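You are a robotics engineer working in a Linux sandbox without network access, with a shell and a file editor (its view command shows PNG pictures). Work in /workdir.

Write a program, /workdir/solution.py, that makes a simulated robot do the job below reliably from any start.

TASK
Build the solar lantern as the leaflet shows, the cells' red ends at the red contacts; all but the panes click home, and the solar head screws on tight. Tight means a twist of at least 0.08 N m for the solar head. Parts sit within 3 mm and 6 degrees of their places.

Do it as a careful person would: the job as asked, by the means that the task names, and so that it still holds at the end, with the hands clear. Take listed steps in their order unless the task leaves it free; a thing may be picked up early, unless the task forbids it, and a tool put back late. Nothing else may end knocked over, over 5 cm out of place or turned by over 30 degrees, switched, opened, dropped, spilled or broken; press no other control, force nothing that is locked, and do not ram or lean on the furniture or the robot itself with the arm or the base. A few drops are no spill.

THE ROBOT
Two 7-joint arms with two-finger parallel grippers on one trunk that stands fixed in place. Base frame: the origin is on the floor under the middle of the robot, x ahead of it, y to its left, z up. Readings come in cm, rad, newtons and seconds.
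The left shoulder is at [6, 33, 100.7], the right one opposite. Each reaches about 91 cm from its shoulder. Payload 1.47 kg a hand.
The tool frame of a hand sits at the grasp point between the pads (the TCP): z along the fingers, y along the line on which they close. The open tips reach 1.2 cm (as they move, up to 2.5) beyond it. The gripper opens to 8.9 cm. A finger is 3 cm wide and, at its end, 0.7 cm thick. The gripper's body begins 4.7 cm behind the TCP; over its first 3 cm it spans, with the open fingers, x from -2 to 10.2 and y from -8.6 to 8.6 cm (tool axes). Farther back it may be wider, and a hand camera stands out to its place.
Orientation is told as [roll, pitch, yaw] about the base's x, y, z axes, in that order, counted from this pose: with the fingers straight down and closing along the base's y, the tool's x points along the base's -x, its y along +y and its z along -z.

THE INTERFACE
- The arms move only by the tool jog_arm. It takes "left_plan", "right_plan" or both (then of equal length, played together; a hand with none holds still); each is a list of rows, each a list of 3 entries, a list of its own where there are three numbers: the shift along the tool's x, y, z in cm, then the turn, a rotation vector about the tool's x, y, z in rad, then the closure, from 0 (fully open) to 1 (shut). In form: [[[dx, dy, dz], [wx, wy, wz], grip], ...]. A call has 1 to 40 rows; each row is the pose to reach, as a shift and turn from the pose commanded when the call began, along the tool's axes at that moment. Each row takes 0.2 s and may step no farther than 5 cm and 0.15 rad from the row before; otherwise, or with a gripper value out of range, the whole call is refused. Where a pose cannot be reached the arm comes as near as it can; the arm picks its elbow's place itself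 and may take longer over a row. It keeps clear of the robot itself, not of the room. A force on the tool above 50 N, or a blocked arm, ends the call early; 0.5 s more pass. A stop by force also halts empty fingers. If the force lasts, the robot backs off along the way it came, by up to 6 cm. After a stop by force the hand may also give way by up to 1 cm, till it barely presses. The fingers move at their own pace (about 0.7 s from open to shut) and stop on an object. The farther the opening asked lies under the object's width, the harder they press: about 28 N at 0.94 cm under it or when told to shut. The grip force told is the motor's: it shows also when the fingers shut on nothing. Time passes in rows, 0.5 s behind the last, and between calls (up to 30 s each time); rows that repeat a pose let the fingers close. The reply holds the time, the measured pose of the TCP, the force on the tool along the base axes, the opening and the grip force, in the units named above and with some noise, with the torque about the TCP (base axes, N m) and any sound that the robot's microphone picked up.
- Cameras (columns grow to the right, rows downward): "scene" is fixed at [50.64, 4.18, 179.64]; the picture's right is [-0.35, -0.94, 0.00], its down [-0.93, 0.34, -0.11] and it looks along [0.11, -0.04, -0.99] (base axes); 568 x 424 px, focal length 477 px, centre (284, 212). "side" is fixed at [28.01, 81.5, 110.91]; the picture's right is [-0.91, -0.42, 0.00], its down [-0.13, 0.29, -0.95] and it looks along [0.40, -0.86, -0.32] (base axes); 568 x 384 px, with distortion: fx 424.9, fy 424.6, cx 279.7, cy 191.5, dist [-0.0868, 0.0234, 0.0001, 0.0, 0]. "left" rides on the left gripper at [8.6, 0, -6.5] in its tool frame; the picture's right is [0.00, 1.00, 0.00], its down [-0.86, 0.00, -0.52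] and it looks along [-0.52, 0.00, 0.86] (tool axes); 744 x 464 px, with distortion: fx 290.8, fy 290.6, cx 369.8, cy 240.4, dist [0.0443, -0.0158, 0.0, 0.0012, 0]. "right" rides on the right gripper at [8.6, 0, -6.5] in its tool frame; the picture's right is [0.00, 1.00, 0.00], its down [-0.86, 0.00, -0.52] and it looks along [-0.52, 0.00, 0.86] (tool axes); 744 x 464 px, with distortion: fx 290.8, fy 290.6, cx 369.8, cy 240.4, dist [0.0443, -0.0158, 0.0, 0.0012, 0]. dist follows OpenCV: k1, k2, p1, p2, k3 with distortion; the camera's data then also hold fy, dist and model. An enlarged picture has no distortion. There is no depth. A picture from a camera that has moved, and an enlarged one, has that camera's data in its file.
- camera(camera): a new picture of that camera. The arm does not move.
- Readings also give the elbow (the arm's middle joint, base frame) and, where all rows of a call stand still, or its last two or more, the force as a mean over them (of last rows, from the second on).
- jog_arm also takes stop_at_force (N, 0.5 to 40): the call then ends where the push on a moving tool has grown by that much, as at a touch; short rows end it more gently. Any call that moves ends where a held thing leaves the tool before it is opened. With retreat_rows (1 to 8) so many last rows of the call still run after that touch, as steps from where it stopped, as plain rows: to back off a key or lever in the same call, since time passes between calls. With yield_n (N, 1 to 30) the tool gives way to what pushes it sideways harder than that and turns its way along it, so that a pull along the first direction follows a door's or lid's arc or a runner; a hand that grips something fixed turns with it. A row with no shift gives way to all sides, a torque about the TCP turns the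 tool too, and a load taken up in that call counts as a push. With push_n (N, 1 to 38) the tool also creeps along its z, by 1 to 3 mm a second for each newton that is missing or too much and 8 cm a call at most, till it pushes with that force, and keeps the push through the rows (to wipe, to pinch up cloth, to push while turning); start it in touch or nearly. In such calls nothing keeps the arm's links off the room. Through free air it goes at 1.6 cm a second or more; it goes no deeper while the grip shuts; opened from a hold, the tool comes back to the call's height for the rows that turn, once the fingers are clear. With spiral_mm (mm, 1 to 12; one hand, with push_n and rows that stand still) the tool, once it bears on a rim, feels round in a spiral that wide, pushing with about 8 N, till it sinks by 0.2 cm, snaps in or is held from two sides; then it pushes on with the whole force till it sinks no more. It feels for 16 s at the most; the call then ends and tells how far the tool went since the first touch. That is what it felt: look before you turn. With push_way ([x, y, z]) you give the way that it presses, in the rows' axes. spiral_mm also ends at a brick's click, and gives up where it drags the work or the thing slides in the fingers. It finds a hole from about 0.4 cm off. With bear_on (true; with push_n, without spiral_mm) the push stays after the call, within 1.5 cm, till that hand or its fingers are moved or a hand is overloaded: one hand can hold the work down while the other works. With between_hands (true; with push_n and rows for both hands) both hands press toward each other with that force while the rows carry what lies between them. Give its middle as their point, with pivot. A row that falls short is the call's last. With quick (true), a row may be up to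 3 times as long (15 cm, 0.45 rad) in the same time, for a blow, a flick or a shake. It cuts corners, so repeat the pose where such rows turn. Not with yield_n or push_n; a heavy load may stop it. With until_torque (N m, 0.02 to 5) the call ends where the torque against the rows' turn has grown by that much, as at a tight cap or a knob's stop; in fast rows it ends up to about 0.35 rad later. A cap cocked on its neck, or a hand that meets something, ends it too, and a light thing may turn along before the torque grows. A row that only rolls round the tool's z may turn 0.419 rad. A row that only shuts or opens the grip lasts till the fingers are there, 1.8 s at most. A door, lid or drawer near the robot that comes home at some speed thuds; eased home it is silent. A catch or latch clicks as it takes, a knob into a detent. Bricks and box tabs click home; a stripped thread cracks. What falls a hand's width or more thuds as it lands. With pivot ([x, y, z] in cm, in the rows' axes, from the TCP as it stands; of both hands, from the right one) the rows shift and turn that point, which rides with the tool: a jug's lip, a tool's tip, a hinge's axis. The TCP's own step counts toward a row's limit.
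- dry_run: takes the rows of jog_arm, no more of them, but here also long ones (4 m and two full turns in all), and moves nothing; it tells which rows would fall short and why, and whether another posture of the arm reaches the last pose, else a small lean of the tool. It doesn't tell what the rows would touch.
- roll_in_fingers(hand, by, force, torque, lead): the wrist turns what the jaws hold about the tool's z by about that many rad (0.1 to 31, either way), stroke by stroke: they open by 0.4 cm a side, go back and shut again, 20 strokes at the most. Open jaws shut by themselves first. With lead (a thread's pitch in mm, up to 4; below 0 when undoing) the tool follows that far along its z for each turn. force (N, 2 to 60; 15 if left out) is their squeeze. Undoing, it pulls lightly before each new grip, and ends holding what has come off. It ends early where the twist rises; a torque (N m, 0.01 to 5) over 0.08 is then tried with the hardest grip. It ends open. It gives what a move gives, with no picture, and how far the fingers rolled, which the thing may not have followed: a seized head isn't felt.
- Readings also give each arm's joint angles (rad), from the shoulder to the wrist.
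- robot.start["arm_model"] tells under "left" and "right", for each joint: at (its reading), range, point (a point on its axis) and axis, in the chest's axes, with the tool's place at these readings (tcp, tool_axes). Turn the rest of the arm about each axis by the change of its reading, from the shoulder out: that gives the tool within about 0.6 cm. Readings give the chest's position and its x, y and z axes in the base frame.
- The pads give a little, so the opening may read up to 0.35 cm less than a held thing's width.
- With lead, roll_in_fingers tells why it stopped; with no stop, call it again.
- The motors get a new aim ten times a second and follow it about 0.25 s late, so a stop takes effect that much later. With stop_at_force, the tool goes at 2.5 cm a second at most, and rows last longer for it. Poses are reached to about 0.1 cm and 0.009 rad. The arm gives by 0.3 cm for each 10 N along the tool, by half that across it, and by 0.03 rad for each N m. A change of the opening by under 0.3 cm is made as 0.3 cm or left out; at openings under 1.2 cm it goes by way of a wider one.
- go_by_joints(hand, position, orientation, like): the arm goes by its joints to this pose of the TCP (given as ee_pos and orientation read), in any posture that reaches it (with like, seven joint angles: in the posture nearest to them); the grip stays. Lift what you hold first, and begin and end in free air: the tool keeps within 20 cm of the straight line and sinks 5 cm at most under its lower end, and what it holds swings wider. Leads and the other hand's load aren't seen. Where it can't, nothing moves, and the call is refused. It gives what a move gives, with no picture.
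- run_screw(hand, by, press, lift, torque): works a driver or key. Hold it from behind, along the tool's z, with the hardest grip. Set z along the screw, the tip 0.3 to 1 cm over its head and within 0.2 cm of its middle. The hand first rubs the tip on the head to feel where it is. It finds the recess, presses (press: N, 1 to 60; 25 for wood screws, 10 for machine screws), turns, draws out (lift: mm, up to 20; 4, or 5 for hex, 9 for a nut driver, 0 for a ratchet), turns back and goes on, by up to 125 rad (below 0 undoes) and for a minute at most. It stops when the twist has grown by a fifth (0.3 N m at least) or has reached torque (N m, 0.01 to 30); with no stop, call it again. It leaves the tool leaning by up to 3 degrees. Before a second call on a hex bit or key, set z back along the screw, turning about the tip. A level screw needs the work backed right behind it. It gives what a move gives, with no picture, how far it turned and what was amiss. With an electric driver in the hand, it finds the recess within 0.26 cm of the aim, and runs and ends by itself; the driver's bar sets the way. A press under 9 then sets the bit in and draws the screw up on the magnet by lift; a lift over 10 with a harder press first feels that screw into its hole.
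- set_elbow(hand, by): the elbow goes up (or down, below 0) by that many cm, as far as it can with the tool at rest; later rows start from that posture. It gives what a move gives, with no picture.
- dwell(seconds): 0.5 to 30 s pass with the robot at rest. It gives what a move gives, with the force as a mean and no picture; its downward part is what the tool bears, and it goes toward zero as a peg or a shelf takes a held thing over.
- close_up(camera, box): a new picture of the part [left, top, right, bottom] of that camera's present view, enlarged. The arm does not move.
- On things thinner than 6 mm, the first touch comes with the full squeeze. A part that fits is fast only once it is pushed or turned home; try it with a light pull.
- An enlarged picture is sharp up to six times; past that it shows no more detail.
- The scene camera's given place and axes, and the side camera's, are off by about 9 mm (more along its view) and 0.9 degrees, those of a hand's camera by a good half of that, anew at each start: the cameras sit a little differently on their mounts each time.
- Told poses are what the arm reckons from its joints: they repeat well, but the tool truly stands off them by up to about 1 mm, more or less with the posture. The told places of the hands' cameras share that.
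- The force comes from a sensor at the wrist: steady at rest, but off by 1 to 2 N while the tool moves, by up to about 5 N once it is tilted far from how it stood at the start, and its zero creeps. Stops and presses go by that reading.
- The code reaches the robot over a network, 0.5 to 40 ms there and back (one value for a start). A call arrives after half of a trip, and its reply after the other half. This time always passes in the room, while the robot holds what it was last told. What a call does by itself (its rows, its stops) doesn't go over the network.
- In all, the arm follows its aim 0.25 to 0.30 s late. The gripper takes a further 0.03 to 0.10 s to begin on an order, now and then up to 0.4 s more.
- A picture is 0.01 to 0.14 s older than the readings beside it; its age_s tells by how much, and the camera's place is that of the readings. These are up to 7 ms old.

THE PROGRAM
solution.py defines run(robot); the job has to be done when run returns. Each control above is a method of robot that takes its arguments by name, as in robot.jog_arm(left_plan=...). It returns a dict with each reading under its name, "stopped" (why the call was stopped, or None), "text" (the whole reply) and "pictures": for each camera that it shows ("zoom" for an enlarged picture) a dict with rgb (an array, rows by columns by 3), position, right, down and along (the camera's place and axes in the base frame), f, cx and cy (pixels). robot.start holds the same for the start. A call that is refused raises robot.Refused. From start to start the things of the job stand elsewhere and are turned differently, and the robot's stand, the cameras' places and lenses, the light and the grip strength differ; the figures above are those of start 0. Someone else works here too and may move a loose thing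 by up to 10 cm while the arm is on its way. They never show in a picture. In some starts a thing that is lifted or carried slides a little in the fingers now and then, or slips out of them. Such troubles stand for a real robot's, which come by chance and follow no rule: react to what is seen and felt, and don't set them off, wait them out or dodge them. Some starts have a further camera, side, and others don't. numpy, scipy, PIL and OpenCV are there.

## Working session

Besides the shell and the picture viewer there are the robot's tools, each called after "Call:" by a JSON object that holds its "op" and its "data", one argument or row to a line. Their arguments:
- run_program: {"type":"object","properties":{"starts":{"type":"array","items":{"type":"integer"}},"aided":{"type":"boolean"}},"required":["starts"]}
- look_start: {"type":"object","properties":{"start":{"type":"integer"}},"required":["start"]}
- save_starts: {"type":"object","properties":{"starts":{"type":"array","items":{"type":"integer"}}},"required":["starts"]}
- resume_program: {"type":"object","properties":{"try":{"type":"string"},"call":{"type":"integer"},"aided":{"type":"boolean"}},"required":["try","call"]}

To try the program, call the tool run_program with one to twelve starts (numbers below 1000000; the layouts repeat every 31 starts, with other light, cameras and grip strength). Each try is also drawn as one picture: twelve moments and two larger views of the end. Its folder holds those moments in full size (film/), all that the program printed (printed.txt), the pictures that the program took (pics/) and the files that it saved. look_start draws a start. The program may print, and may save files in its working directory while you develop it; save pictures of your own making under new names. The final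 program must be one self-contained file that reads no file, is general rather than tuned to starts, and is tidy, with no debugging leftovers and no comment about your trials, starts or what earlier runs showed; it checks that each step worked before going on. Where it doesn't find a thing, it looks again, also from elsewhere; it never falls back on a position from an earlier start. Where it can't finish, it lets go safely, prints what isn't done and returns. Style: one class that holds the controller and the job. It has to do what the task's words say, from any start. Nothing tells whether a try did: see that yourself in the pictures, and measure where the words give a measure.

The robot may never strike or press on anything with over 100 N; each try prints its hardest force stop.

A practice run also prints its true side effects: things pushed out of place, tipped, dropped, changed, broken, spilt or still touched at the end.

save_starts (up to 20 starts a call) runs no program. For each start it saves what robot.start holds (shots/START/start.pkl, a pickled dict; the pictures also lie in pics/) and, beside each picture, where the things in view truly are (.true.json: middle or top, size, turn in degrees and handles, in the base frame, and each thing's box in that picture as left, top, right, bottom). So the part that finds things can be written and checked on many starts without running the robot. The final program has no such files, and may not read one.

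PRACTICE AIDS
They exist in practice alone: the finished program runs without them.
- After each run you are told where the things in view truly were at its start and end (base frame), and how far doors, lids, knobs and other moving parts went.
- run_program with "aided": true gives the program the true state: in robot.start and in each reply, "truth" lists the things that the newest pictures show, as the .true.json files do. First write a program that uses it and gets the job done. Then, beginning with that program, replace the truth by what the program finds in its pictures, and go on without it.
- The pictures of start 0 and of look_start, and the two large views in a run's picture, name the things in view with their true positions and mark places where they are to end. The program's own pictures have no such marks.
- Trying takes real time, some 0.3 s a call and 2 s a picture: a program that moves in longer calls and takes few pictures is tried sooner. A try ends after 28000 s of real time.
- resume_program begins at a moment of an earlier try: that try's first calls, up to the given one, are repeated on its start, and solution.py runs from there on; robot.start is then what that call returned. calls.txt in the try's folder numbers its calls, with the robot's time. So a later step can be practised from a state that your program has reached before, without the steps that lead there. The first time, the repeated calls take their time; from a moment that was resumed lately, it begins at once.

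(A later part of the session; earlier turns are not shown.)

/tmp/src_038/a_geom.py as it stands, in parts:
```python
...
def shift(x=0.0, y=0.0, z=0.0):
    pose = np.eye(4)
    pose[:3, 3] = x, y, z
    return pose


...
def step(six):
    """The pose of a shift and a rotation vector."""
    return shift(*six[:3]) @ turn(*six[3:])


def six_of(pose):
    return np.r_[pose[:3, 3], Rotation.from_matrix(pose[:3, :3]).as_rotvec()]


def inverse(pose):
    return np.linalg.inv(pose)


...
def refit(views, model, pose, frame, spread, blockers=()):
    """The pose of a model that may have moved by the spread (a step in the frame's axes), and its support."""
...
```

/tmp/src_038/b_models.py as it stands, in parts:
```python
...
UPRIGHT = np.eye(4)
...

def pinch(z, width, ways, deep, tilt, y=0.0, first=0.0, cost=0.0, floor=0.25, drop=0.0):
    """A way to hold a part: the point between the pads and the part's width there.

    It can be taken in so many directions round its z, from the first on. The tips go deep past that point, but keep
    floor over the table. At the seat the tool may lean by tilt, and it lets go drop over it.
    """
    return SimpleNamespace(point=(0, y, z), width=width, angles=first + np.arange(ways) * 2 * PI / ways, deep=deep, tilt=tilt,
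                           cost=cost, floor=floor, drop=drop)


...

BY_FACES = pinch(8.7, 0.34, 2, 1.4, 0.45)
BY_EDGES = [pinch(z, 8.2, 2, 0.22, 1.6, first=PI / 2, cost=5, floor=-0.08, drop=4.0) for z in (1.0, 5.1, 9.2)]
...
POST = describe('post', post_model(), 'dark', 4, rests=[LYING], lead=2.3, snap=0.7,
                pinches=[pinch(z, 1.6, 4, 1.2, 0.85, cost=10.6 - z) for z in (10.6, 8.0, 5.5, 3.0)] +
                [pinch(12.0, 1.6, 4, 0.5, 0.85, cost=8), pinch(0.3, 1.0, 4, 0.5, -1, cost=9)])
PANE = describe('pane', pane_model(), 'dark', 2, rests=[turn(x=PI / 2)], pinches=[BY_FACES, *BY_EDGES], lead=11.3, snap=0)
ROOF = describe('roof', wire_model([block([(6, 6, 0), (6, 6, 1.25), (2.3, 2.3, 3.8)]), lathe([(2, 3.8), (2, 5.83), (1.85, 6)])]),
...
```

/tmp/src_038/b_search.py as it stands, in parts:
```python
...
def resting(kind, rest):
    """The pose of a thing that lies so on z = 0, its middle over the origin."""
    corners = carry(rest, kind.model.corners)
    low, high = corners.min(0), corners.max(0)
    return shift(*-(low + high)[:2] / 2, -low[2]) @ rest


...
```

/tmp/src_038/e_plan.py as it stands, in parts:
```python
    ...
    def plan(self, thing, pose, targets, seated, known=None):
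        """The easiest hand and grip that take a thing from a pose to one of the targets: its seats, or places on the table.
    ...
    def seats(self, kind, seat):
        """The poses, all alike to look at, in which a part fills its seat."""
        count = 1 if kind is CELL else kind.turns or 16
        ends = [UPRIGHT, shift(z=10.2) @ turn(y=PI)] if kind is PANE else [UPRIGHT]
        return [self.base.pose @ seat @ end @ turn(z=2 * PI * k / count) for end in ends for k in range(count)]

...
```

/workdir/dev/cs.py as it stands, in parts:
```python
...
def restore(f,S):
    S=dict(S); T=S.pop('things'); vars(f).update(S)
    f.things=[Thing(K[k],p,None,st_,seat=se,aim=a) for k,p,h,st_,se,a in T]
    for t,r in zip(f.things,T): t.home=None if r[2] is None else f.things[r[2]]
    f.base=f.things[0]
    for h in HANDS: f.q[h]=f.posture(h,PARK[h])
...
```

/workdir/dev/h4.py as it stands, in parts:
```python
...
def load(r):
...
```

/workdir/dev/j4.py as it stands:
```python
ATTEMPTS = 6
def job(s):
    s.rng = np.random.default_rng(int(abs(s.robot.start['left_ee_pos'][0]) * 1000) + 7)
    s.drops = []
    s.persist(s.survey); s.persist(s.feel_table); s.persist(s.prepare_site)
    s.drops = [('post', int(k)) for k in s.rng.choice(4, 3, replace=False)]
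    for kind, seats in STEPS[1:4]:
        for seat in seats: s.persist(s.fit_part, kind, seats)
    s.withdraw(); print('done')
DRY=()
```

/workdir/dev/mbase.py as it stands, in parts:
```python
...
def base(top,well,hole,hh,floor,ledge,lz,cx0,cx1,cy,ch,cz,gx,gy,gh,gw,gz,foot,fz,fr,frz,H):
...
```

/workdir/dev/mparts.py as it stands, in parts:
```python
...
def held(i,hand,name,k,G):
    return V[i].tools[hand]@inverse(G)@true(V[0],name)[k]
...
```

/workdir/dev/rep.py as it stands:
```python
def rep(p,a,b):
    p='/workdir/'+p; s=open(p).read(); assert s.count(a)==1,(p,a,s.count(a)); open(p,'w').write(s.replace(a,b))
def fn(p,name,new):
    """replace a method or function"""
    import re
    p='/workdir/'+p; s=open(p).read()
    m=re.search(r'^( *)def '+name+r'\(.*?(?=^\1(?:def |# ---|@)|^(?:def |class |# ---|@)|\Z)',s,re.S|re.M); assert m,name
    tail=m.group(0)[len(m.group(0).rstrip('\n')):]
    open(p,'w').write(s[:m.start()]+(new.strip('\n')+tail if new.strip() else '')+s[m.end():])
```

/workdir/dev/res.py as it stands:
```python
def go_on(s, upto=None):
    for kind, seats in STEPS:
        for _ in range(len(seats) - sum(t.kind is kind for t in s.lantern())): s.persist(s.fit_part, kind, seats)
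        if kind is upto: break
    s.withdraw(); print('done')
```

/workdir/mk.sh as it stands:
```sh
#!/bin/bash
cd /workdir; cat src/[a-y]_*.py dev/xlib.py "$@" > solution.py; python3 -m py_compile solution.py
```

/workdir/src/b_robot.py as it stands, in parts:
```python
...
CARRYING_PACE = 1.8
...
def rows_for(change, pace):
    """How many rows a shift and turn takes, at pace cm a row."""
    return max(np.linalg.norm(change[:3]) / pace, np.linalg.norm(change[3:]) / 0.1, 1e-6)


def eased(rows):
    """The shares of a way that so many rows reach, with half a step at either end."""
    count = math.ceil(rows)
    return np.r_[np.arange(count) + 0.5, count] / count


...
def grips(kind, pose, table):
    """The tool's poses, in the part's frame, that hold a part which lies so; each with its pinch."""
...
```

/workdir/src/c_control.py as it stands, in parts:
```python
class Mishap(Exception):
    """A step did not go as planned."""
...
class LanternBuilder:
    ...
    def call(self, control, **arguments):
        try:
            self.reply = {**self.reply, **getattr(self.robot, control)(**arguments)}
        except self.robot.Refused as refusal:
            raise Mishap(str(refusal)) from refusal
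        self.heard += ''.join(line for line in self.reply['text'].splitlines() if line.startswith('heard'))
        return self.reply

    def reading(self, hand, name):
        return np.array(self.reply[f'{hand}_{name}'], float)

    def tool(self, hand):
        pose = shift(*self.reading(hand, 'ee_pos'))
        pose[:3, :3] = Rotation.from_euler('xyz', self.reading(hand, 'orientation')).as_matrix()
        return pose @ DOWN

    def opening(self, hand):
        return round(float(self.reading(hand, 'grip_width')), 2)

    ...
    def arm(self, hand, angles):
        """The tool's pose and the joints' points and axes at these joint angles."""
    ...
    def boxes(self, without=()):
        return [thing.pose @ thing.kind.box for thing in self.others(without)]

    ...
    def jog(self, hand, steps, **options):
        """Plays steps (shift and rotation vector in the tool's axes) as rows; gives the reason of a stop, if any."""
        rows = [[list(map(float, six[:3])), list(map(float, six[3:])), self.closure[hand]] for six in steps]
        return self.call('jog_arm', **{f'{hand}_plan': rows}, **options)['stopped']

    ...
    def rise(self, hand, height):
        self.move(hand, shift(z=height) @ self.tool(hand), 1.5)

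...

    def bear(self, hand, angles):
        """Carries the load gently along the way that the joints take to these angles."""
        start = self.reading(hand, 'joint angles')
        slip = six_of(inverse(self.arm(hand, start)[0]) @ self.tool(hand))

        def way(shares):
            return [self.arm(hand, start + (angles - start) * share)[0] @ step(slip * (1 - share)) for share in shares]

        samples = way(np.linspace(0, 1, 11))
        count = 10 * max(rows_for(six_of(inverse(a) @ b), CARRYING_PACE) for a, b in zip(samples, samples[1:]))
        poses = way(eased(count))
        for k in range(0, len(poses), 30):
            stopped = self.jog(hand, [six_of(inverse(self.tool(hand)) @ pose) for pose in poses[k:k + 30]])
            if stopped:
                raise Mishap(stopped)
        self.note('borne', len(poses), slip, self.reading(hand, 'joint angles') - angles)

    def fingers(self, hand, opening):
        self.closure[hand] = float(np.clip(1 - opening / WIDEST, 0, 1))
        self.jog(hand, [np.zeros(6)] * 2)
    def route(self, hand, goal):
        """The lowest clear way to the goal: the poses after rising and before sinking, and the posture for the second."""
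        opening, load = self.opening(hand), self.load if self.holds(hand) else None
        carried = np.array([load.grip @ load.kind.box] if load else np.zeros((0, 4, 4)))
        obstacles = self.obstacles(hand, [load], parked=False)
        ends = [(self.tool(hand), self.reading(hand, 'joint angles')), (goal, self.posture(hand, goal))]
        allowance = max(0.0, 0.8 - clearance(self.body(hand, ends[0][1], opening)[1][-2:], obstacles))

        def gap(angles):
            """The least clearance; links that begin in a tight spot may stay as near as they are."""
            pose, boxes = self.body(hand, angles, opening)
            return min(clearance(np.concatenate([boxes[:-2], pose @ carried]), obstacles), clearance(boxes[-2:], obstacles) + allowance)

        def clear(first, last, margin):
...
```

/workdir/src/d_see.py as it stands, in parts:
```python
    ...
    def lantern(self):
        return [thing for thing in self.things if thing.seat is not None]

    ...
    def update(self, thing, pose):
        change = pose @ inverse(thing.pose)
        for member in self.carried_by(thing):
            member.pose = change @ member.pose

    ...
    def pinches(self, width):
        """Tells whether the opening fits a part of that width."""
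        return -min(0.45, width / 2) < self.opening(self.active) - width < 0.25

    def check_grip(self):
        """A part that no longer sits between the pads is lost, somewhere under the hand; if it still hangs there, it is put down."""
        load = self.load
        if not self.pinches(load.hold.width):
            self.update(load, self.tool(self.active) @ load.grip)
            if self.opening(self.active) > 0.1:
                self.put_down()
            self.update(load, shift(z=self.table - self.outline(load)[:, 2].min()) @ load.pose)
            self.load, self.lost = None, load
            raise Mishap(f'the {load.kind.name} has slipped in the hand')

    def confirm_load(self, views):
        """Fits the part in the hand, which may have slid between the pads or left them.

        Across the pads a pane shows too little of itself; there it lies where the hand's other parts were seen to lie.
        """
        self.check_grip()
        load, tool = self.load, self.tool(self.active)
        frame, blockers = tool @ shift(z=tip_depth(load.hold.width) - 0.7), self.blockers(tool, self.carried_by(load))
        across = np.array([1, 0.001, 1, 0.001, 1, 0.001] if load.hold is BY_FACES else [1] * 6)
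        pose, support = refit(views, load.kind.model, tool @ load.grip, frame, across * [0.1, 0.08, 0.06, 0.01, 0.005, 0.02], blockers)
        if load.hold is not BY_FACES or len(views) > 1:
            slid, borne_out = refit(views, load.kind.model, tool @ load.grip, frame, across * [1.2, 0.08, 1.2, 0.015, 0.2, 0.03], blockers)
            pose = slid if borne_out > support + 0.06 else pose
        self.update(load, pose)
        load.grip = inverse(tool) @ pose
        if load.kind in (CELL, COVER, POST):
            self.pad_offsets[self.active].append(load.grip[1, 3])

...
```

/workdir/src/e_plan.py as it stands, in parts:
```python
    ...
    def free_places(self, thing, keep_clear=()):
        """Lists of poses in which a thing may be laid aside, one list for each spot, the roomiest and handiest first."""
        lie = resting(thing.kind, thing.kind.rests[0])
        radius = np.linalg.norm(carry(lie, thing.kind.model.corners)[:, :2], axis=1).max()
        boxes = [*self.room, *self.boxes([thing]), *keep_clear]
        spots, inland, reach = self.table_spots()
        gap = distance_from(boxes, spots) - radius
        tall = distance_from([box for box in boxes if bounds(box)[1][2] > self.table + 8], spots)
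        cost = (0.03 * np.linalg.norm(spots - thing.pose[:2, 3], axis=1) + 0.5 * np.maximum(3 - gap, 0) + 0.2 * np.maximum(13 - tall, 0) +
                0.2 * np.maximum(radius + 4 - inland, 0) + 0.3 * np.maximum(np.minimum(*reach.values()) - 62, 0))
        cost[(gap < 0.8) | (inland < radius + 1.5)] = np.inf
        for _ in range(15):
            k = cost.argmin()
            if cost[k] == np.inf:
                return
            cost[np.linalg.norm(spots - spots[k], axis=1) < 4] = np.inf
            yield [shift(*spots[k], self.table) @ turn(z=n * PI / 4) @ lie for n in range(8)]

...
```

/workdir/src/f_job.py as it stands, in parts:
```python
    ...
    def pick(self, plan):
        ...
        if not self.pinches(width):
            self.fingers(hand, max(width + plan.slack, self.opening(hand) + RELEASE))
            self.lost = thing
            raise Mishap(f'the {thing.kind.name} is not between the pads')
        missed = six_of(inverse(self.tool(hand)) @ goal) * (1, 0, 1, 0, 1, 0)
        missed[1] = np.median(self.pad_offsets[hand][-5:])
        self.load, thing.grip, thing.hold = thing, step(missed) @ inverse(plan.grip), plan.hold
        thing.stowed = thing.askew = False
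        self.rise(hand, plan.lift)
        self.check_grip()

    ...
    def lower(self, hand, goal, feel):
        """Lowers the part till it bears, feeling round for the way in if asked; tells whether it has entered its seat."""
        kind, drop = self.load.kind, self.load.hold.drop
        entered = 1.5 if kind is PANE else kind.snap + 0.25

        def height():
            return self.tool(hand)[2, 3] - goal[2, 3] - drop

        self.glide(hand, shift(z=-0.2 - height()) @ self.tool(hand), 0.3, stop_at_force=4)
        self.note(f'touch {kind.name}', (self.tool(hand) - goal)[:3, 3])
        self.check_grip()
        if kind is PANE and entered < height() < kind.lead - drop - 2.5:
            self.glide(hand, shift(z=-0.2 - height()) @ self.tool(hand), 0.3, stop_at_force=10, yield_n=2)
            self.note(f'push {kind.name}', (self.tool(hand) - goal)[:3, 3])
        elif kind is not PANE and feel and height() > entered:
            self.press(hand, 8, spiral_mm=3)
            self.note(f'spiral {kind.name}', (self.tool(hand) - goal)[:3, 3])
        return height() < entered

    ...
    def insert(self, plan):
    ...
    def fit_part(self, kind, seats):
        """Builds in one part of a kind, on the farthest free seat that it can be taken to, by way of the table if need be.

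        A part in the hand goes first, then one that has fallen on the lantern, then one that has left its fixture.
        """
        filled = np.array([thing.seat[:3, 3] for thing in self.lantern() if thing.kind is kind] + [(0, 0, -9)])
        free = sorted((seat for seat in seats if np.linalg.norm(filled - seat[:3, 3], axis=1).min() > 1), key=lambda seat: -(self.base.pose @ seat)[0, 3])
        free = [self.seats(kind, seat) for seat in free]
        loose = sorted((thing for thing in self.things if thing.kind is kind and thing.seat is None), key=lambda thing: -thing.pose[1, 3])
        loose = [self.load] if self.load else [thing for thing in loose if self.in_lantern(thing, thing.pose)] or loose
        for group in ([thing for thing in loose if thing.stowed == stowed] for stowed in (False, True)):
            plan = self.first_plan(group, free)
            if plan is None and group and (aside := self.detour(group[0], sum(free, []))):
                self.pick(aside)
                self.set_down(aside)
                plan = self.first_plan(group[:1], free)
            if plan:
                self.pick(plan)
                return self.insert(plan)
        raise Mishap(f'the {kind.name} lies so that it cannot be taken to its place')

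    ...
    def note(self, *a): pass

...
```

```bash
cd /workdir && python3 - <<'E'
import sys; sys.path.insert(0,'dev')
from rep import *
fn('src/c_control.py','bear','''    def bear(self, hand, angles):
        """Carries the load gently along the way that the joints take to these angles, keeping the elbow up."""
        start = self.reading(hand, 'joint angles')
        offset = six_of(inverse(self.arm(hand, start)[0]) @ self.tool(hand))

        def way(shares):
            return [self.arm(hand, start + (angles - start) * share)[0] @ step(offset * (1 - share)) for share in shares]

        samples = way(np.linspace(0, 1, 11))
        shares = eased(10 * max(rows_for(six_of(inverse(a) @ b), CARRYING_PACE) for a, b in zip(samples, samples[1:])))
        for stretch in np.array_split(shares, math.ceil(len(shares) / 25)):
            stopped = self.jog(hand, [six_of(inverse(self.tool(hand)) @ pose) for pose in way(stretch)])
            self.note('borne', len(stretch), self.reading(hand, 'joint angles') - start - (angles - start) * stretch[-1], self.reading(hand, 'elbow'))
            if not stopped and abs(self.reading(hand, 'joint angles')[2]) > 0.2:
                stopped = self.call('set_elbow', hand=hand, by=10)['stopped']
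                self.note('elbow', self.reading(hand, 'joint angles') - start - (angles - start) * stretch[-1], self.reading(hand, 'elbow'))
            if stopped:
                raise Mishap(stopped)
''')
rep('src/c_control.py','''        obstacles = self.obstacles(hand, [load], parked=False)
        ends''','''        sunk = shift(z=load.hold.slide if load else 0) @ carried
        obstacles = self.obstacles(hand, [load], parked=False)
        ends''')
rep('src/c_control.py','''np.concatenate([boxes[:-2], pose @ carried]), obstacles)''','''np.concatenate([boxes[:-2], pose @ carried, pose @ sunk]), obstacles)''')
rep('src/b_models.py','''floor=0.25, drop=0.0):''','''floor=0.25, drop=0.0, slide=0.0):''')
rep('src/b_models.py','''and it lets go drop over it.
    """''','''and it lets go drop over it.
    A smooth part may sink between the pads by slide and still be held.
    """''')
rep('src/b_models.py','''floor=floor, drop=drop)''','''floor=floor, drop=drop, slide=slide)''')
rep('src/b_models.py','''BY_FACES = pinch(8.7, 0.34, 2, 1.4, 0.45)''','''BY_FACES = pinch(8.7, 0.34, 2, 1.4, 0.45, slide=2.4)''')
rep('src/b_models.py','''lead=11.3, snap=0)''','''lead=13.2, snap=0)''')
rep('src/d_see.py','''            slid, borne_out = refit(views, load.kind.model, tool @ load.grip, frame, across * [1.2, 0.08, 1.2, 0.015, 0.2, 0.03], blockers)
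            pose = slid if borne_out > support + 0.06 else pose
''','''            for sunk in (0, 1.9) if load.kind in (POST, PANE) else (0,):
                guess = tool @ shift(z=sunk) @ load.grip
                slid, borne_out = refit(views, load.kind.model, guess, frame, across * [1.2, 0.08, 1.2, 0.015, 0.2, 0.03], blockers)
                if borne_out > support + 0.06:
                    pose, support = slid, borne_out
''')
rep('src/d_see.py','''return -min(0.45, width / 2) <''','''return -min(0.45, width - 0.08) <''')
rep('src/d_see.py','''    def check_grip(self):''','''    def check_grip(self, slipping=False):''')
rep('src/d_see.py','''        if not self.pinches(load.hold.width):''','''        if slipping or not self.pinches(load.hold.width):''')
rep('src/d_see.py','''self.opening(self.active) > 0.1:''','''self.opening(self.active) > 0.04:''')
rep('src/f_job.py','''        self.rise(hand, plan.lift)
        self.check_grip()''','''        gripped = self.opening(hand)
        self.rise(hand, plan.lift)
        self.check_grip(slipping=plan.hold is BY_FACES and self.opening(hand) < gripped - 0.02)''')
rep('src/f_job.py','''entered = 1.5 if kind is PANE else''','''entered = 3.0 if kind is PANE else''')
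rep('src/f_job.py','''entered < height() < kind.lead - drop - 2.5:''','''entered < height() < 8.8 - drop:''')
rep('src/f_job.py','''        filled = np.array([thing.seat[:3, 3] for thing in self.lantern() if thing.kind is kind] + [(0, 0, -9)])
        free = sorted((seat for seat in seats if np.linalg.norm(filled - seat[:3, 3], axis=1).min() > 1), key=lambda seat: -(self.base.pose @ seat)[0, 3])
        free = [self.seats(kind, seat) for seat in free]
''','''        filled = [thing.seat for thing in self.lantern() if thing.kind is kind]
        free = [seat for seat in seats if all(np.linalg.norm((seat - other)[:2, 3]) > 1 for other in filled)]
        free = [self.seats(kind, seat) for seat in sorted(free, key=lambda seat: -(self.base.pose @ seat)[0, 3])]
''')
rep('src/e_plan.py','''        lie = resting(thing.kind, thing.kind.rests[0])
        radius''','''        lie = resting(thing.kind, UPRIGHT if thing is self.load and thing.hold is BY_FACES else thing.kind.rests[0])
        radius''')
E
./mk.sh dev/full.py; cat dev/fake.py | head -60; cat dev/cs.py | head -30
```

```text
"""kinematic planner test on the true layouts"""
import sys, glob, pickle, time, traceback
sys.path.insert(0,'/workdir/dev')
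exec(compile(''.join(open(f).read() for f in sorted(glob.glob('/workdir/src/[a-y]_*.py'))),'all','exec'))
np.set_printoptions(precision=2,suppress=True,linewidth=200)
K={k.name:k for k in (BASE,CELL,COVER,CANDLE,POST,PANE,ROOF,HEAD,REST,HOLDER,RACK)}
class R:
    class Refused(Exception): pass
class F(LanternBuilder):
    def __init__(s,start):
        r=R(); r.start=start; super().__init__(r); s.q={h:np.array(start[h+'_joint angles']) for h in HANDS}; s.w=dict.fromkeys(HANDS,WIDEST); s.log=[]
    def reading(s,h,n): return s.q[h]
    def tool(s,h): return s.arm(h,s.q[h])[0]
    def opening(s,h): return round(s.w[h],2)
    def fingers(s,h,w): s.w[h]=min(w,WIDEST)
    def glide(s,h,g,*a,**k):
        q=s.posture(h,g)
        if q is None: raise Mishap('glide unreachable')
        s.q[h]=q
    def swing(s,h,p,q): s.q[h]=q
    def persist(s,a,*r): return a(*r)
    def feel_table(s): pass
    def withdraw(s):
        for h in HANDS: s.park(h)
    def pick(s,p):
        s.fingers(p.hand,p.hold.width+p.slack); s.travel(p.hand,shift(z=HOVER)@p.thing.pose@p.grip); s.w[p.hand]=p.hold.width
        s.load,p.thing.grip,p.thing.stowed,p.thing.hold=p.thing,inverse(p.grip),False,p.hold
        t=lambda T: math.acos(min(1,-(T@p.grip)[2,2]))
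        s.log.append(f"{p.thing.kind.name[-4:]}{p.hand[0].upper()}"+(f"{t(p.thing.pose):.1f}/{t(p.target):.1f}" if t(p.thing.pose)+t(p.target)>.05 else '')+(f"[{p.cost:.1f}]" if p.cost>2.5 else ''))
    def set_down(s,p):
        s.travel(p.hand,shift(z=HOVER)@p.target@p.grip); s.update(p.thing,p.target); s.load=None; s.log[-1]+=f">({p.target[0,3]:.0f},{p.target[1,3]:.0f})"
    def look(s,*a): raise StopIteration
    def insert(s,p):
        s.travel(p.hand,shift(z=p.thing.kind.lead)@p.target@p.grip); s.update(p.thing,shift(z=p.thing.kind.lead)@p.target)
        if p.thing.kind is PANE:
            try: s.side_views(p.thing); s.log.append('noside')
            except StopIteration: pass
        s.glide(p.hand,shift(z=p.hold.drop)@p.target@p.grip); s.let_go(p.hand); p.thing.pose=p.target; p.thing.seat=inverse(s.base.pose)@p.target
    def world(s,D):
        s.room=D['room']; s.front=D['front']; s.unknown=[]
        for n,p,f in D['things']: s.add(K[n],p)
        for t,(n,p,f) in zip(s.things,D['things']):
            t.home=None if f is None else s.things[f]; t.stowed=f is not None and n!='cell'
            if n=='cell': t.home=[o for o in s.things if o.kind is REST][0]
        s.base=s.things[0]; s.base.seat=np.eye(4)
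    def survey(s):
        s.world(s.data)
        for h in HANDS: s.q[h]=s.posture(h,PARK[h])
if __name__=='__main__':
    st=pickle.load(open('/workdir/shots/0/start.pkl','rb'))
    import io
    for n in sys.argv[1:]:
        f=F(st); f.data=pickle.load(open(f'/workdir/dev/worlds/{n}.pkl','rb')); t0=time.time()
        with contextlib.redirect_stdout(io.StringIO()) as o: f.build()
        print(n,f"({f.data['things'][0][1][0,3]:.0f},{f.data['things'][0][1][1,3]:.0f})",*[l for l in f.log if len(l)>5],o.getvalue().strip().replace('The lantern is built.','')[:70],f'{time.time()-t0:.0f}s',flush=True)
"""cs.py RUN_START:case ... : runs recognise (and the planner) again on saved cases"""
import sys; ARGS=sys.argv[1:]; sys.argv=['x']
exec(open('/workdir/dev/t1.py').read().split("\nif __name__")[0])
import os
def restore(f,S):
    S=dict(S); T=S.pop('things'); vars(f).update(S)
    f.things=[Thing(K[k],p,None,st_,seat=se,aim=a) for k,p,h,st_,se,a in T]
    for t,r in zip(f.things,T): t.home=None if r[2] is None else f.things[r[2]]
    f.base=f.things[0]
    for h in HANDS: f.q[h]=f.posture(h,PARK[h])
def overlay(view,model,pose):
    im=cv2.resize(np.clip(255*(view.rgb[...,::-1]/255.)**.7,0,255).astype(np.uint8),None,fx=2,fy=2,interpolation=cv2.INTER_CUBIC)
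    e=seen_edges(view,model,pose,view.blockers)
    if len(e):
        for (u,v),m in zip(project(view,carry(pose,e[:,:3]))[0],edge_errors(view,e,pose,0.02)[1]): cv2.circle(im,(int((u*2+.5)*16),int((v*2+.5)*16)),12,(0,255,0) if m>.3 else (0,0,255),-1,cv2.LINE_AA,4)
    return im
ims=[]
for a in ARGS:
    r,ks=a.split(':'); d=glob.glob(f'/workdir/runs/{int(r.split("_")[0]):03d}_start{r.split("_")[1]}')[0]; C=pickle.load(open(d+'/cases.pkl','rb'))
    for k in map(int,ks.split(',')):
        c=C[k]; f=F(st); restore(f,c['state']); t=f.things[c['thing']]; N=[]; f.note=lambda *a: N.append(a)
        V=[over_table(v,f.front,f.room) for v in load_views(d,c['ids'],f.table)]
        t0=time.time(); ok=f.recognise(V,t,c['point']); mid=(t.pose@t.kind.box)[:3,3]
        tr=sorted([o for o in c['truth'] or [] if t.kind.name.split()[-1] in o['name'].split()[-1]],key=lambda o:np.linalg.norm(o['centre'][:2]-c['point']))
        print(r,k,t.kind.name,ok,mid,t.pose[:3,2],'askew'*t.askew,[(o['centre'],o['tilt']) for o in tr[:2]],f'{time.time()-t0:.0f}s')
        if os.environ.get('V'):
            for n in sorted([n for n in N if 'any' in n[0]],key=lambda n:-n[-1]-n[-2])[:int(os.environ['V'])]: print('     ',*[np.round(x,2) if not isinstance(x,str) else x for x in n[2:]])
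        if os.environ.get('P') and ok:
            seats=[s for kd,ss in STEPS if kd is t.kind for s in ss if not any(np.linalg.norm((s-o.seat)[:2,3])<1 for o in f.lantern() if o.kind is kd)]
            seat=max(seats,key=lambda s:(f.base.pose@s)[0,3]); t0=time.time(); keep=t.pose
```

```bash
cd /workdir && sed -i 's/^    def swing(s,h,p,q): s.q\[h\]=q/    def swing(s,h,p,q): s.q[h]=q\n    def bear(s,h,q): s.q[h]=q/' dev/fake.py && (python3 dev/fz.py 0:31 > /tmp/fz1.txt 2>&1 & python3 dev/fz.py 31:62 > /tmp/fz2.txt 2>&1; wait); cat /tmp/fz1.txt /tmp/fz2.txt | cut -c1-200 | grep -v "^[0-9]* L[0-9]* ok \(MOVED[^ ]* \)\?[0-9]*s"; cat /tmp/fz?.txt | wc -l; cat dev/j4.py dev/inject2.py
```

```text
Still running in the background as job /tmp/bash_jobs.1000/489d90d61ab1 (pid 12470).
```

```bash
cat /tmp/bash_jobs.1000/489d90d61ab1/stdout
```

```text
0 L0 ok MOVED-rack(73,-25)  30s
1 L1 ok MOVED-head(64,36)  24s
2 L2 ok MOVED-rack(79,-32)  17s
3 L3 ok MOVED-rack(69,-33)  20s
4 L4 ok MOVED-lder(47,-26)  28s
5 L5 ok MOVED-lder(59,-32)  30s
6 L6 ok MOVED-head(44,28)  21s
7 L7 ok  22s
8 L8 ok MOVED-lder(44,-20)  29s
9 L9 ok MOVED-roof(77,40)  30s
10 L10 ok MOVED-lder(48,-35)  40s
11 L11 ok MOVED-ndle(46,-13)  35s
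12 L12 ok MOVED-base(56,-11)  24s
13 L13 ok  32s
14 L14 ok MOVED-ndle(80,3)  32s
15 L15 ok  28s
16 L16 ok MOVED-head(75,4)  42s
17 L17 ok MOVED-lder(51,-20)  32s
18 L18 ok  25s
19 L19 ok MOVED-base(76,-4)  20s
20 L20 ok  28s
21 L21 ok MOVED-ndle(76,-7)  33s
22 L22 ok MOVED-lder(40,-34)  25s
23 L23 ok MOVED-over(66,10)  31s
24 L24 ok MOVED-roof(68,26)  33s
25 L25 ok MOVED-head(71,16)  22s
26 L26 ok MOVED-rack(60,-25)  29s
27 L27 ok  15s
28 L28 ok MOVED-base(67,-1)  20s
29 L29 ok  22s
30 L30 ok MOVED-over(47,25)  22s
31 L0 ok MOVED-head(55,32)  23s
32 L1 ok MOVED-rack(60,-26)  31s
33 L2 ok MOVED-rack(72,-31)  23s
34 L3 ok MOVED-over(61,6)  21s
35 L4 ok MOVED-over(47,-19)  22s
36 L5 ok MOVED-roof(80,28)  25s
37 L6 ok MOVED-ndle(69,14)  16s
38 L7 ok MOVED-ndle(56,15)  15s
39 L8 ok  23s
40 L9 ok MOVED-base(67,15)  24s
41 L10 ok MOVED-base(70,-2)  19s
42 L11 ok MOVED-over(36,-0)  31s
43 L12 ok MOVED-head(44,33)  20s
44 L13 ok MOVED-lder(57,-36)  27s
45 L14 ok  26s
46 L15 ok MOVED-head(50,25)  16s
47 L16 ok MOVED-over(56,27)  23s
48 L17 ok MOVED-ndle(72,-2)  18s
49 L18 ok MOVED-over(72,32)  23s
50 L19 ok MOVED-rack(71,-17)  19s
51 L20 ok MOVED-roof(65,34)  22s
52 L21 ok  29s
53 L22 ok MOVED-lder(42,-30)  20s
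54 L23 ok MOVED-ndle(79,-5)  24s
55 L24 ok  22s
56 L25 ok MOVED-roof(72,29)  17s
57 L26 ok MOVED-over(50,-20)  33s
58 L27 ok MOVED-head(56,38)  27s
59 L28 ok MOVED-rack(68,-30)  27s
60 L29 FAIL overL>(62,24) baseL0.3/0.3>(63,0) cellL cellL overL MOVED-ndle(85,-8) !nnot_be_taken_to_its_place !nnot_be_taken_to_its_place !nnot_be_taken_to_its_place !nnot_be_taken_to_its_place !nnot_
61 L30 ok MOVED-roof(69,21)  33s
62
ATTEMPTS = 6
def job(s):
    s.rng = np.random.default_rng(int(abs(s.robot.start['left_ee_pos'][0]) * 1000) + 7)
    s.drops = []
    s.persist(s.survey); s.persist(s.feel_table); s.persist(s.prepare_site)
    s.drops = [('post', int(k)) for k in s.rng.choice(4, 3, replace=False)]
    for kind, seats in STEPS[1:4]:
        for seat in seats: s.persist(s.fit_part, kind, seats)
    s.withdraw(); print('done')
DRY=()
ATTEMPTS = 4
_convey = X.convey
def convey(s, hand, goal):
    key = s.load and (s.load.kind.name, sum(t.kind is s.load.kind for t in s.lantern()))
    if s.holds(hand) and key in s.drops:
        s.drops.remove(key); u = s.rng.uniform(0.25, 1); up, over, angles = s.route(hand, goal)
        if u > 0.1: s.move(hand, shift(*(up - s.tool(hand))[:3, 3] * min(1, (u - .1) / .2)) @ s.tool(hand))
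        if u > 0.3:
            q = s.reading(hand, 'joint angles'); q = q + (angles - q) * (u - .3) / .7; s.swing(hand, s.arm(hand, q)[0], q)
        s.fingers(hand, s.load.hold.width + 1); s.fingers(hand, 0)
        log('  MISHAP INJECT', key, round(u, 2), s.tool(hand)[:3, 3], 'call', s.n)
        raise Mishap('dropped')
    return _convey(s, hand, goal)
X.convey = convey
_insert = X.insert
def insert(s, plan):
    if plan.thing.kind in DRY:
        s.travel(plan.hand, shift(z=plan.thing.kind.lead) @ plan.target @ inverse(plan.thing.grip))
        s.confirm_load([s.look_at_load()]); log('  MISHAP none: recovered', plan.thing.kind.name)
        s.lay_aside(plan.thing)
    else: _insert(s, plan)
X.insert = insert
def job(s):
    s.rng = np.random.default_rng(int(abs(s.robot.start['left_ee_pos'][0]) * 1000) + SEED)
    s.drops = []
    s.persist(s.survey); s.persist(s.feel_table); s.persist(s.prepare_site)
    s.drops = [(k, int(s.rng.integers(n))) for k, n in DROPS]
    for kind, seats in STEPS:
        for seat in seats[:1 if kind in DRY else 4]:
            try: s.persist(s.fit_part, kind, seats)
            except Mishap as m:
                print('FAILED', kind.name, m); log('  MISHAP FAILED'); s.lost = None; s.dump()
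                if s.load: s.withdraw()
                if kind in (POST, ROOF): return
                break
    s.withdraw()
```

```bash
cd /workdir && sed -n 308,315p runs/039_start195/calls.txt; cat > dev/r5.py <<'E'
def job(s):
    s.restore('039_start195', 303); s.closure['right'] = 1.0; s.active = 'right'
    for t in s.things: t.stowed = t.stowed and t.seat is None
    t = min((t for t in s.things if t.kind is PANE), key=lambda t: np.linalg.norm(t.pose[:2, 3] - s.tool('right')[:2, 3]))
    g = min((g for g, h in grips(PANE, t.pose, s.table) if h is BY_FACES), key=lambda g: np.abs((t.pose @ g - s.tool('right'))[:3, :3]).sum())
    s.load, t.grip, t.hold, t.stowed = t, inverse(g), BY_FACES, False
    s.update(t, s.tool('right') @ t.grip)
    go_on(s)
E
./mk.sh dev/res.py dev/r5.py
```

```text
308 610.5 s jog_arm
309 610.5 s close_up
310 611.9 s jog_arm
311 614.1 s jog_arm
312 615.2 s jog_arm
313 616.6 s jog_arm
314 619.9 s jog_arm
315 624.7 s jog_arm
```

Call:
{"op": "resume_program", "data": {
  "try": "039_start195",
  "call": 313
}}

```text
start 195: the program ran to its end; ended at 852 s after 76 calls; force stops 0; side effects: none; picture: runs/040_start195/film.png
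truly, at the start (base frame, cm): lantern base middle [67.9, 7.9, 75.8], turned -25.0 degrees; lantern pane middle [62.5, -19.6, 79.6], turned -1.0 degrees; lantern pane middle [62.4, -24.0, 79.6], turned -1.0 degrees; lantern pane middle [62.3, -28.4, 79.6], turned -1.0 degrees; lantern pane middle [62.3, -32.7, 79.6], turned -1.0 degrees; rechargeable cell middle [49.7, 12.0, 75.2], turned -86.0 degrees; rechargeable cell middle [53.9, 12.3, 75.2], turned -86.0 degrees; battery cover middle [50.9, -5.2, 74.9], turned -77.0 degrees; electric candle middle [61.6, -9.3, 75.7], turned 69.0 degrees; corner post middle [51.3, -22.1, 80.6], turned -92.0 degrees; corner post middle [51.2, -26.9, 80.6], turned -92.0 degrees; corner post middle [51.0, -31.7, 80.6], turned -92.0 degrees; corner post middle [50.9, -36.5, 80.6], turned -92.0 degrees; lantern roof middle [69.0, 35.3, 77.0], turned -13.0 degrees; solar head middle [51.5, 22.8, 75.1], turned 119.0 degrees; post holder middle [51.1, -29.3, 75.1], turned -92.0 degrees
truly, at the end (base frame, cm): lantern base middle [54.0, 0.1, 75.8], turned -14.0 degrees; lantern pane middle [58.5, -1.0, 82.7], turned 77.0 degrees; lantern pane middle [52.9, -4.4, 82.7], turned -14.0 degrees; lantern pane middle [55.1, 4.5, 82.7], turned -14.0 degrees; lantern pane middle [49.5, 1.1, 82.7], turned 76.0 degrees; rechargeable cell middle [54.4, 1.6, 76.3], turned -14.0 degrees; rechargeable cell middle [53.6, -1.5, 76.3], turned -14.0 degrees; battery cover middle [54.0, 0.1, 78.2], turned -104.0 degrees; electric candle middle [54.0, 0.1, 81.1], turned 69.0 degrees; corner post middle [57.3, -5.5, 82.1], turned 166.0 degrees; corner post middle [59.5, 3.4, 82.1], turned -104.0 degrees; corner post middle [48.4, -3.3, 82.1], turned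 -104.0 degrees; corner post middle [50.6, 5.7, 82.1], turned -104.0 degrees; lantern roof middle [54.0, 0.1, 90.1], turned -104.0 degrees; solar head middle [54.0, 0.1, 93.0], turned -116.0 degrees; post holder middle [51.1, -29.3, 75.1], turned -92.0 degrees
done
```

```bash
cd /workdir && head -60 runs/040_start195/log.txt | cut -c1-200; grep -A2 "set_" runs/040_start195/log.txt | cut -c1-250
```

```text
STEP 303 fit_part pane
PICK pane right call 303 [ 62.46 -28.17  78.38] -> [53.99  4.72 77.63] cost 0.51
    304 620s jog_ r [ 62.48 -28.21 103.76] F [-0.1  0.1 -0.5] w 0.24 g 24.7 j3 -0.02  
    305 624s jog_ r [ 54.22   4.79 103.69] F [-0.1 -0.1 -0.4] w 0.24 g 23.7 j3 0.15  
  borne 21 [-0.1   0.02  0.15 -0.02 -0.08  0.01  0.04] [ 21.49 -22.2  123.68]
    306 626s jog_ r [ 54.07   4.75 100.68] F [ 0.   0.2 -0.3] w 0.24 g 24.5 j3 0.15 {'stop_at_force': 8} 
  in sight 3730
      fit base [0] [-0.09  0.02 -0.    0.    0.   -0.  ] 0.83
    308 633s go_b l [ 40.93  19.04 110.03] F [-0.3  0.   0.9] w 3.95 g 0.0 j3 0.03  
      fit base [1] [ 0.    0.01 -0.05 -0.   -0.01  0.  ] 0.8
      fit pane [0, 1] [-0.06  0.   -0.02 -0.   -0.    0.  ] 0.31
      fit pane [0, 1] [-0.06  0.    1.93 -0.   -0.01  0.  ] 0.47
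      fit pane [0, 1] [-0.08  0.    0.59 -0.   -0.    0.  ] 0.66
  align pane [ 0.04 -0.02 -2.43 -0.    0.   -0.  ]
    310 645s jog_ r [54.11  4.78 89.92] F [-1.1 -0.6  3.3] w 0.21 g 23.7 j3 0.14 {'stop_at_force': 4} 
  touch pane [0.12 0.05 0.01]
    311 646s jog_ r [54.11  4.78 89.7 ] F [-0.2  0.   0. ] w 1.01 g 0.0 j3 0.14  
    312 648s jog_ r [54.05  4.75 93.73] F [-0.2 -0.1 -0.1] w 1.01 g 0.1 j3 0.15  
      fit base [2] [ 0.01  0.01  0.    0.   -0.    0.  ] 0.81
      fit base [3] [-0.02 -0.01 -0.02 -0.   -0.01 -0.  ] 0.87
      fit pane [3] [ 0.    0.    0.04 -0.    0.   -0.  ] 0.94
  placed pane [ 0.    0.    0.04 -0.    0.   -0.  ]
STEP 314 fit_part pane
PICK pane right call 314 [ 62.29 -32.53  74.37] -> [49.33  0.11 77.64] cost 0.91
    315 655s jog_ r [54.06  4.74 93.7 ] F [-0.1 -0.1 -0.1] w 1.68 g 0.0 j3 0.15  
    316 659s go_b l [ 37.01  44.98 113.  ] F [0.3 0.5 0.1] w 3.95 g 0.1 j3 -0.0  
    317 661s go_b r [ 62.32 -32.59  91.53] F [-0.1  0.1  0.1] w 1.68 g 0.1 j3 -0.02  
    318 663s jog_ r [ 62.34 -32.53  88.14] F [ 0.  -0.1  0.3] w 1.68 g 0.1 j3 -0.02 {'stop_at_force': 8} 
      fit pane rack [4] [ 0.09 -0.04  0.01 -0.    0.   -0.  ] 0.95
    320 664s jog_ r [ 62.41 -32.57  87.35] F [-0.1 -0.2  0.2] w 1.68 g 0.0 j3 -0.02  
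    321 666s jog_ r [ 62.48 -32.57  84.27] F [-0.1  0.   0.3] w 1.68 g 0.1 j3 -0.02 {'stop_at_force': 5} 
    322 668s jog_ r [ 62.48 -32.56  84.28] F [-0.1  0.1  0.3] w 0.28 g 24.7 j3 -0.02  
    323 669s jog_ r [ 62.51 -32.58  88.29] F [ 0.1  0.  -0.4] w 0.28 g 24.9 j3 -0.02  
    324 672s jog_ r [ 62.49 -32.59 103.83] F [ 0.  -0.1 -0.4] w 0.28 g 24.9 j3 -0.02  
    325 677s jog_ r [ 49.38   0.25 103.78] F [-0.3 -0.1 -0.4] w 0.28 g 25.0 j3 0.38  
  borne 22 [-0.32  0.02  0.38 -0.01 -0.1   0.01  0.07] [ 16.59 -27.28 127.89]
    326 678s set_ r [ 49.4    0.22 103.8 ] F [ 0.  -0.1 -0.3] w 0.28 g 25.2 j3 0.37 {'by': 10} ['right hand out of reach, approached as far as the arm can: row 1']
  elbow [-0.32  0.02  0.37 -0.01 -0.1   0.01  0.07] [ 16.59 -27.28 127.89]
    327 679s jog_ r [ 49.37   0.14 100.69] F [-0.2  0.2 -0.2] w 0.28 g 25.3 j3 0.37 {'stop_at_force': 8} 
  in sight 4295
      fit base [5] [-0.01  0.03  0.03 -0.   -0.   -0.  ] 0.83
    329 685s go_b l [ 31.12   6.73 109.94] F [-0.1  0.5  0.6] w 3.95 g 0.0 j3 0.0  
      fit base [6] [ 0.03 -0.1  -0.01  0.   -0.01 -0.  ] 0.84
      fit pane [5, 6] [-0.05  0.   -0.16 -0.    0.    0.  ] 0.68
      fit pane [5, 6] [-0.06  0.   -0.16 -0.    0.01  0.  ] 0.68
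      fit pane [5, 6] [-0.07  0.   -1.79 -0.    0.    0.  ] 0.56
  align pane [-0.02 -0.05  0.12 -0.   -0.01 -0.  ]
    331 697s jog_ r [49.33  0.2  87.42] F [-0.3  0.3  2.7] w 0.28 g 24.8 j3 0.35 {'stop_at_force': 4} 
  touch pane [-0.   -0.08  0.03]
    332 698s jog_ r [49.33  0.17 87.21] F [ 0.  -0.1  0.1] w 1.01 g 0.2 j3 0.35  
    333 700s jog_ r [49.32  0.19 91.49] F [-0.2 -0.1 -0.2] w 1.01 g 0.1 j3 0.36  
      fit base [7] [ 0.03  0.   -0.01 -0.   -0.    0.  ] 0.79
      fit base [8] [ 0.01 -0.08 -0.    0.   -0.01  0.  ] 0.81
      fit pane [8] [-0.    0.    0.02 -0.   -0.   -0.  ] 0.9
  placed pane [-0.    0.    0.02 -0.   -0.   -0.  ]
STEP 335 fit_part roof
PICK roof left call 335 [69.1  35.21 73.96] -> [53.93  0.2  87.15] cost 0.89
    336 708s jog_ l [ 31.15   6.75 109.94] F [-0.1  0.5  0.6] w 5.42 g 0.1 j3 -0.0  
    337 711s go_b r [ 37.07 -33.94 112.98] F [ 0.1  0.  -0.1] w 1.01 g 0.0 j3 0.01  
    338 715s go_b l [69.13 35.2  84.54] F [0.3 0.2 0.1] w 5.42 g 0.2 j3 -0.0  
    326 678s set_ r [ 49.4    0.22 103.8 ] F [ 0.  -0.1 -0.3] w 0.28 g 25.2 j3 0.37 {'by': 10} ['right hand out of reach, approached as far as the arm can: row 1']
  elbow [-0.32  0.02  0.37 -0.01 -0.1   0.01  0.07] [ 16.59 -27.28 127.89]
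    327 679s jog_ r [ 49.37   0.14 100.69] F [-0.2  0.2 -0.2] w 0.28 g 25.3 j3 0.37 {'stop_at_force': 8} 
--
    346 731s set_ l [54.04  0.18 98.02] F [ 0.4  0.3 -0.8] w 3.95 g 27.8 j3 0.35 {'by': 10} ['left hand out of reach, approached as far as the arm can: row 1']
  elbow [-0.28  0.02  0.35 -0.   -0.14  0.    0.09] [ 20.39  26.29 125.89]
    347 732s jog_ l [54.02  0.29 95.59] F [ 0.2  0.2 -0.6] w 3.95 g 27.8 j3 0.34 {'stop_at_force': 8} 
--
    368 780s set_ l [53.92 -0.12 97.11] F [ 0.4  0.4 -0.1] w 5.39 g 27.1 j3 0.2 {'by': 10} ['left hand out of reach, approached as far as the arm can: row 1']
  elbow [-0.16  0.    0.2   0.01 -0.08 -0.    0.05] [ 19.8   25.29 125.89]
  in sight 844
```

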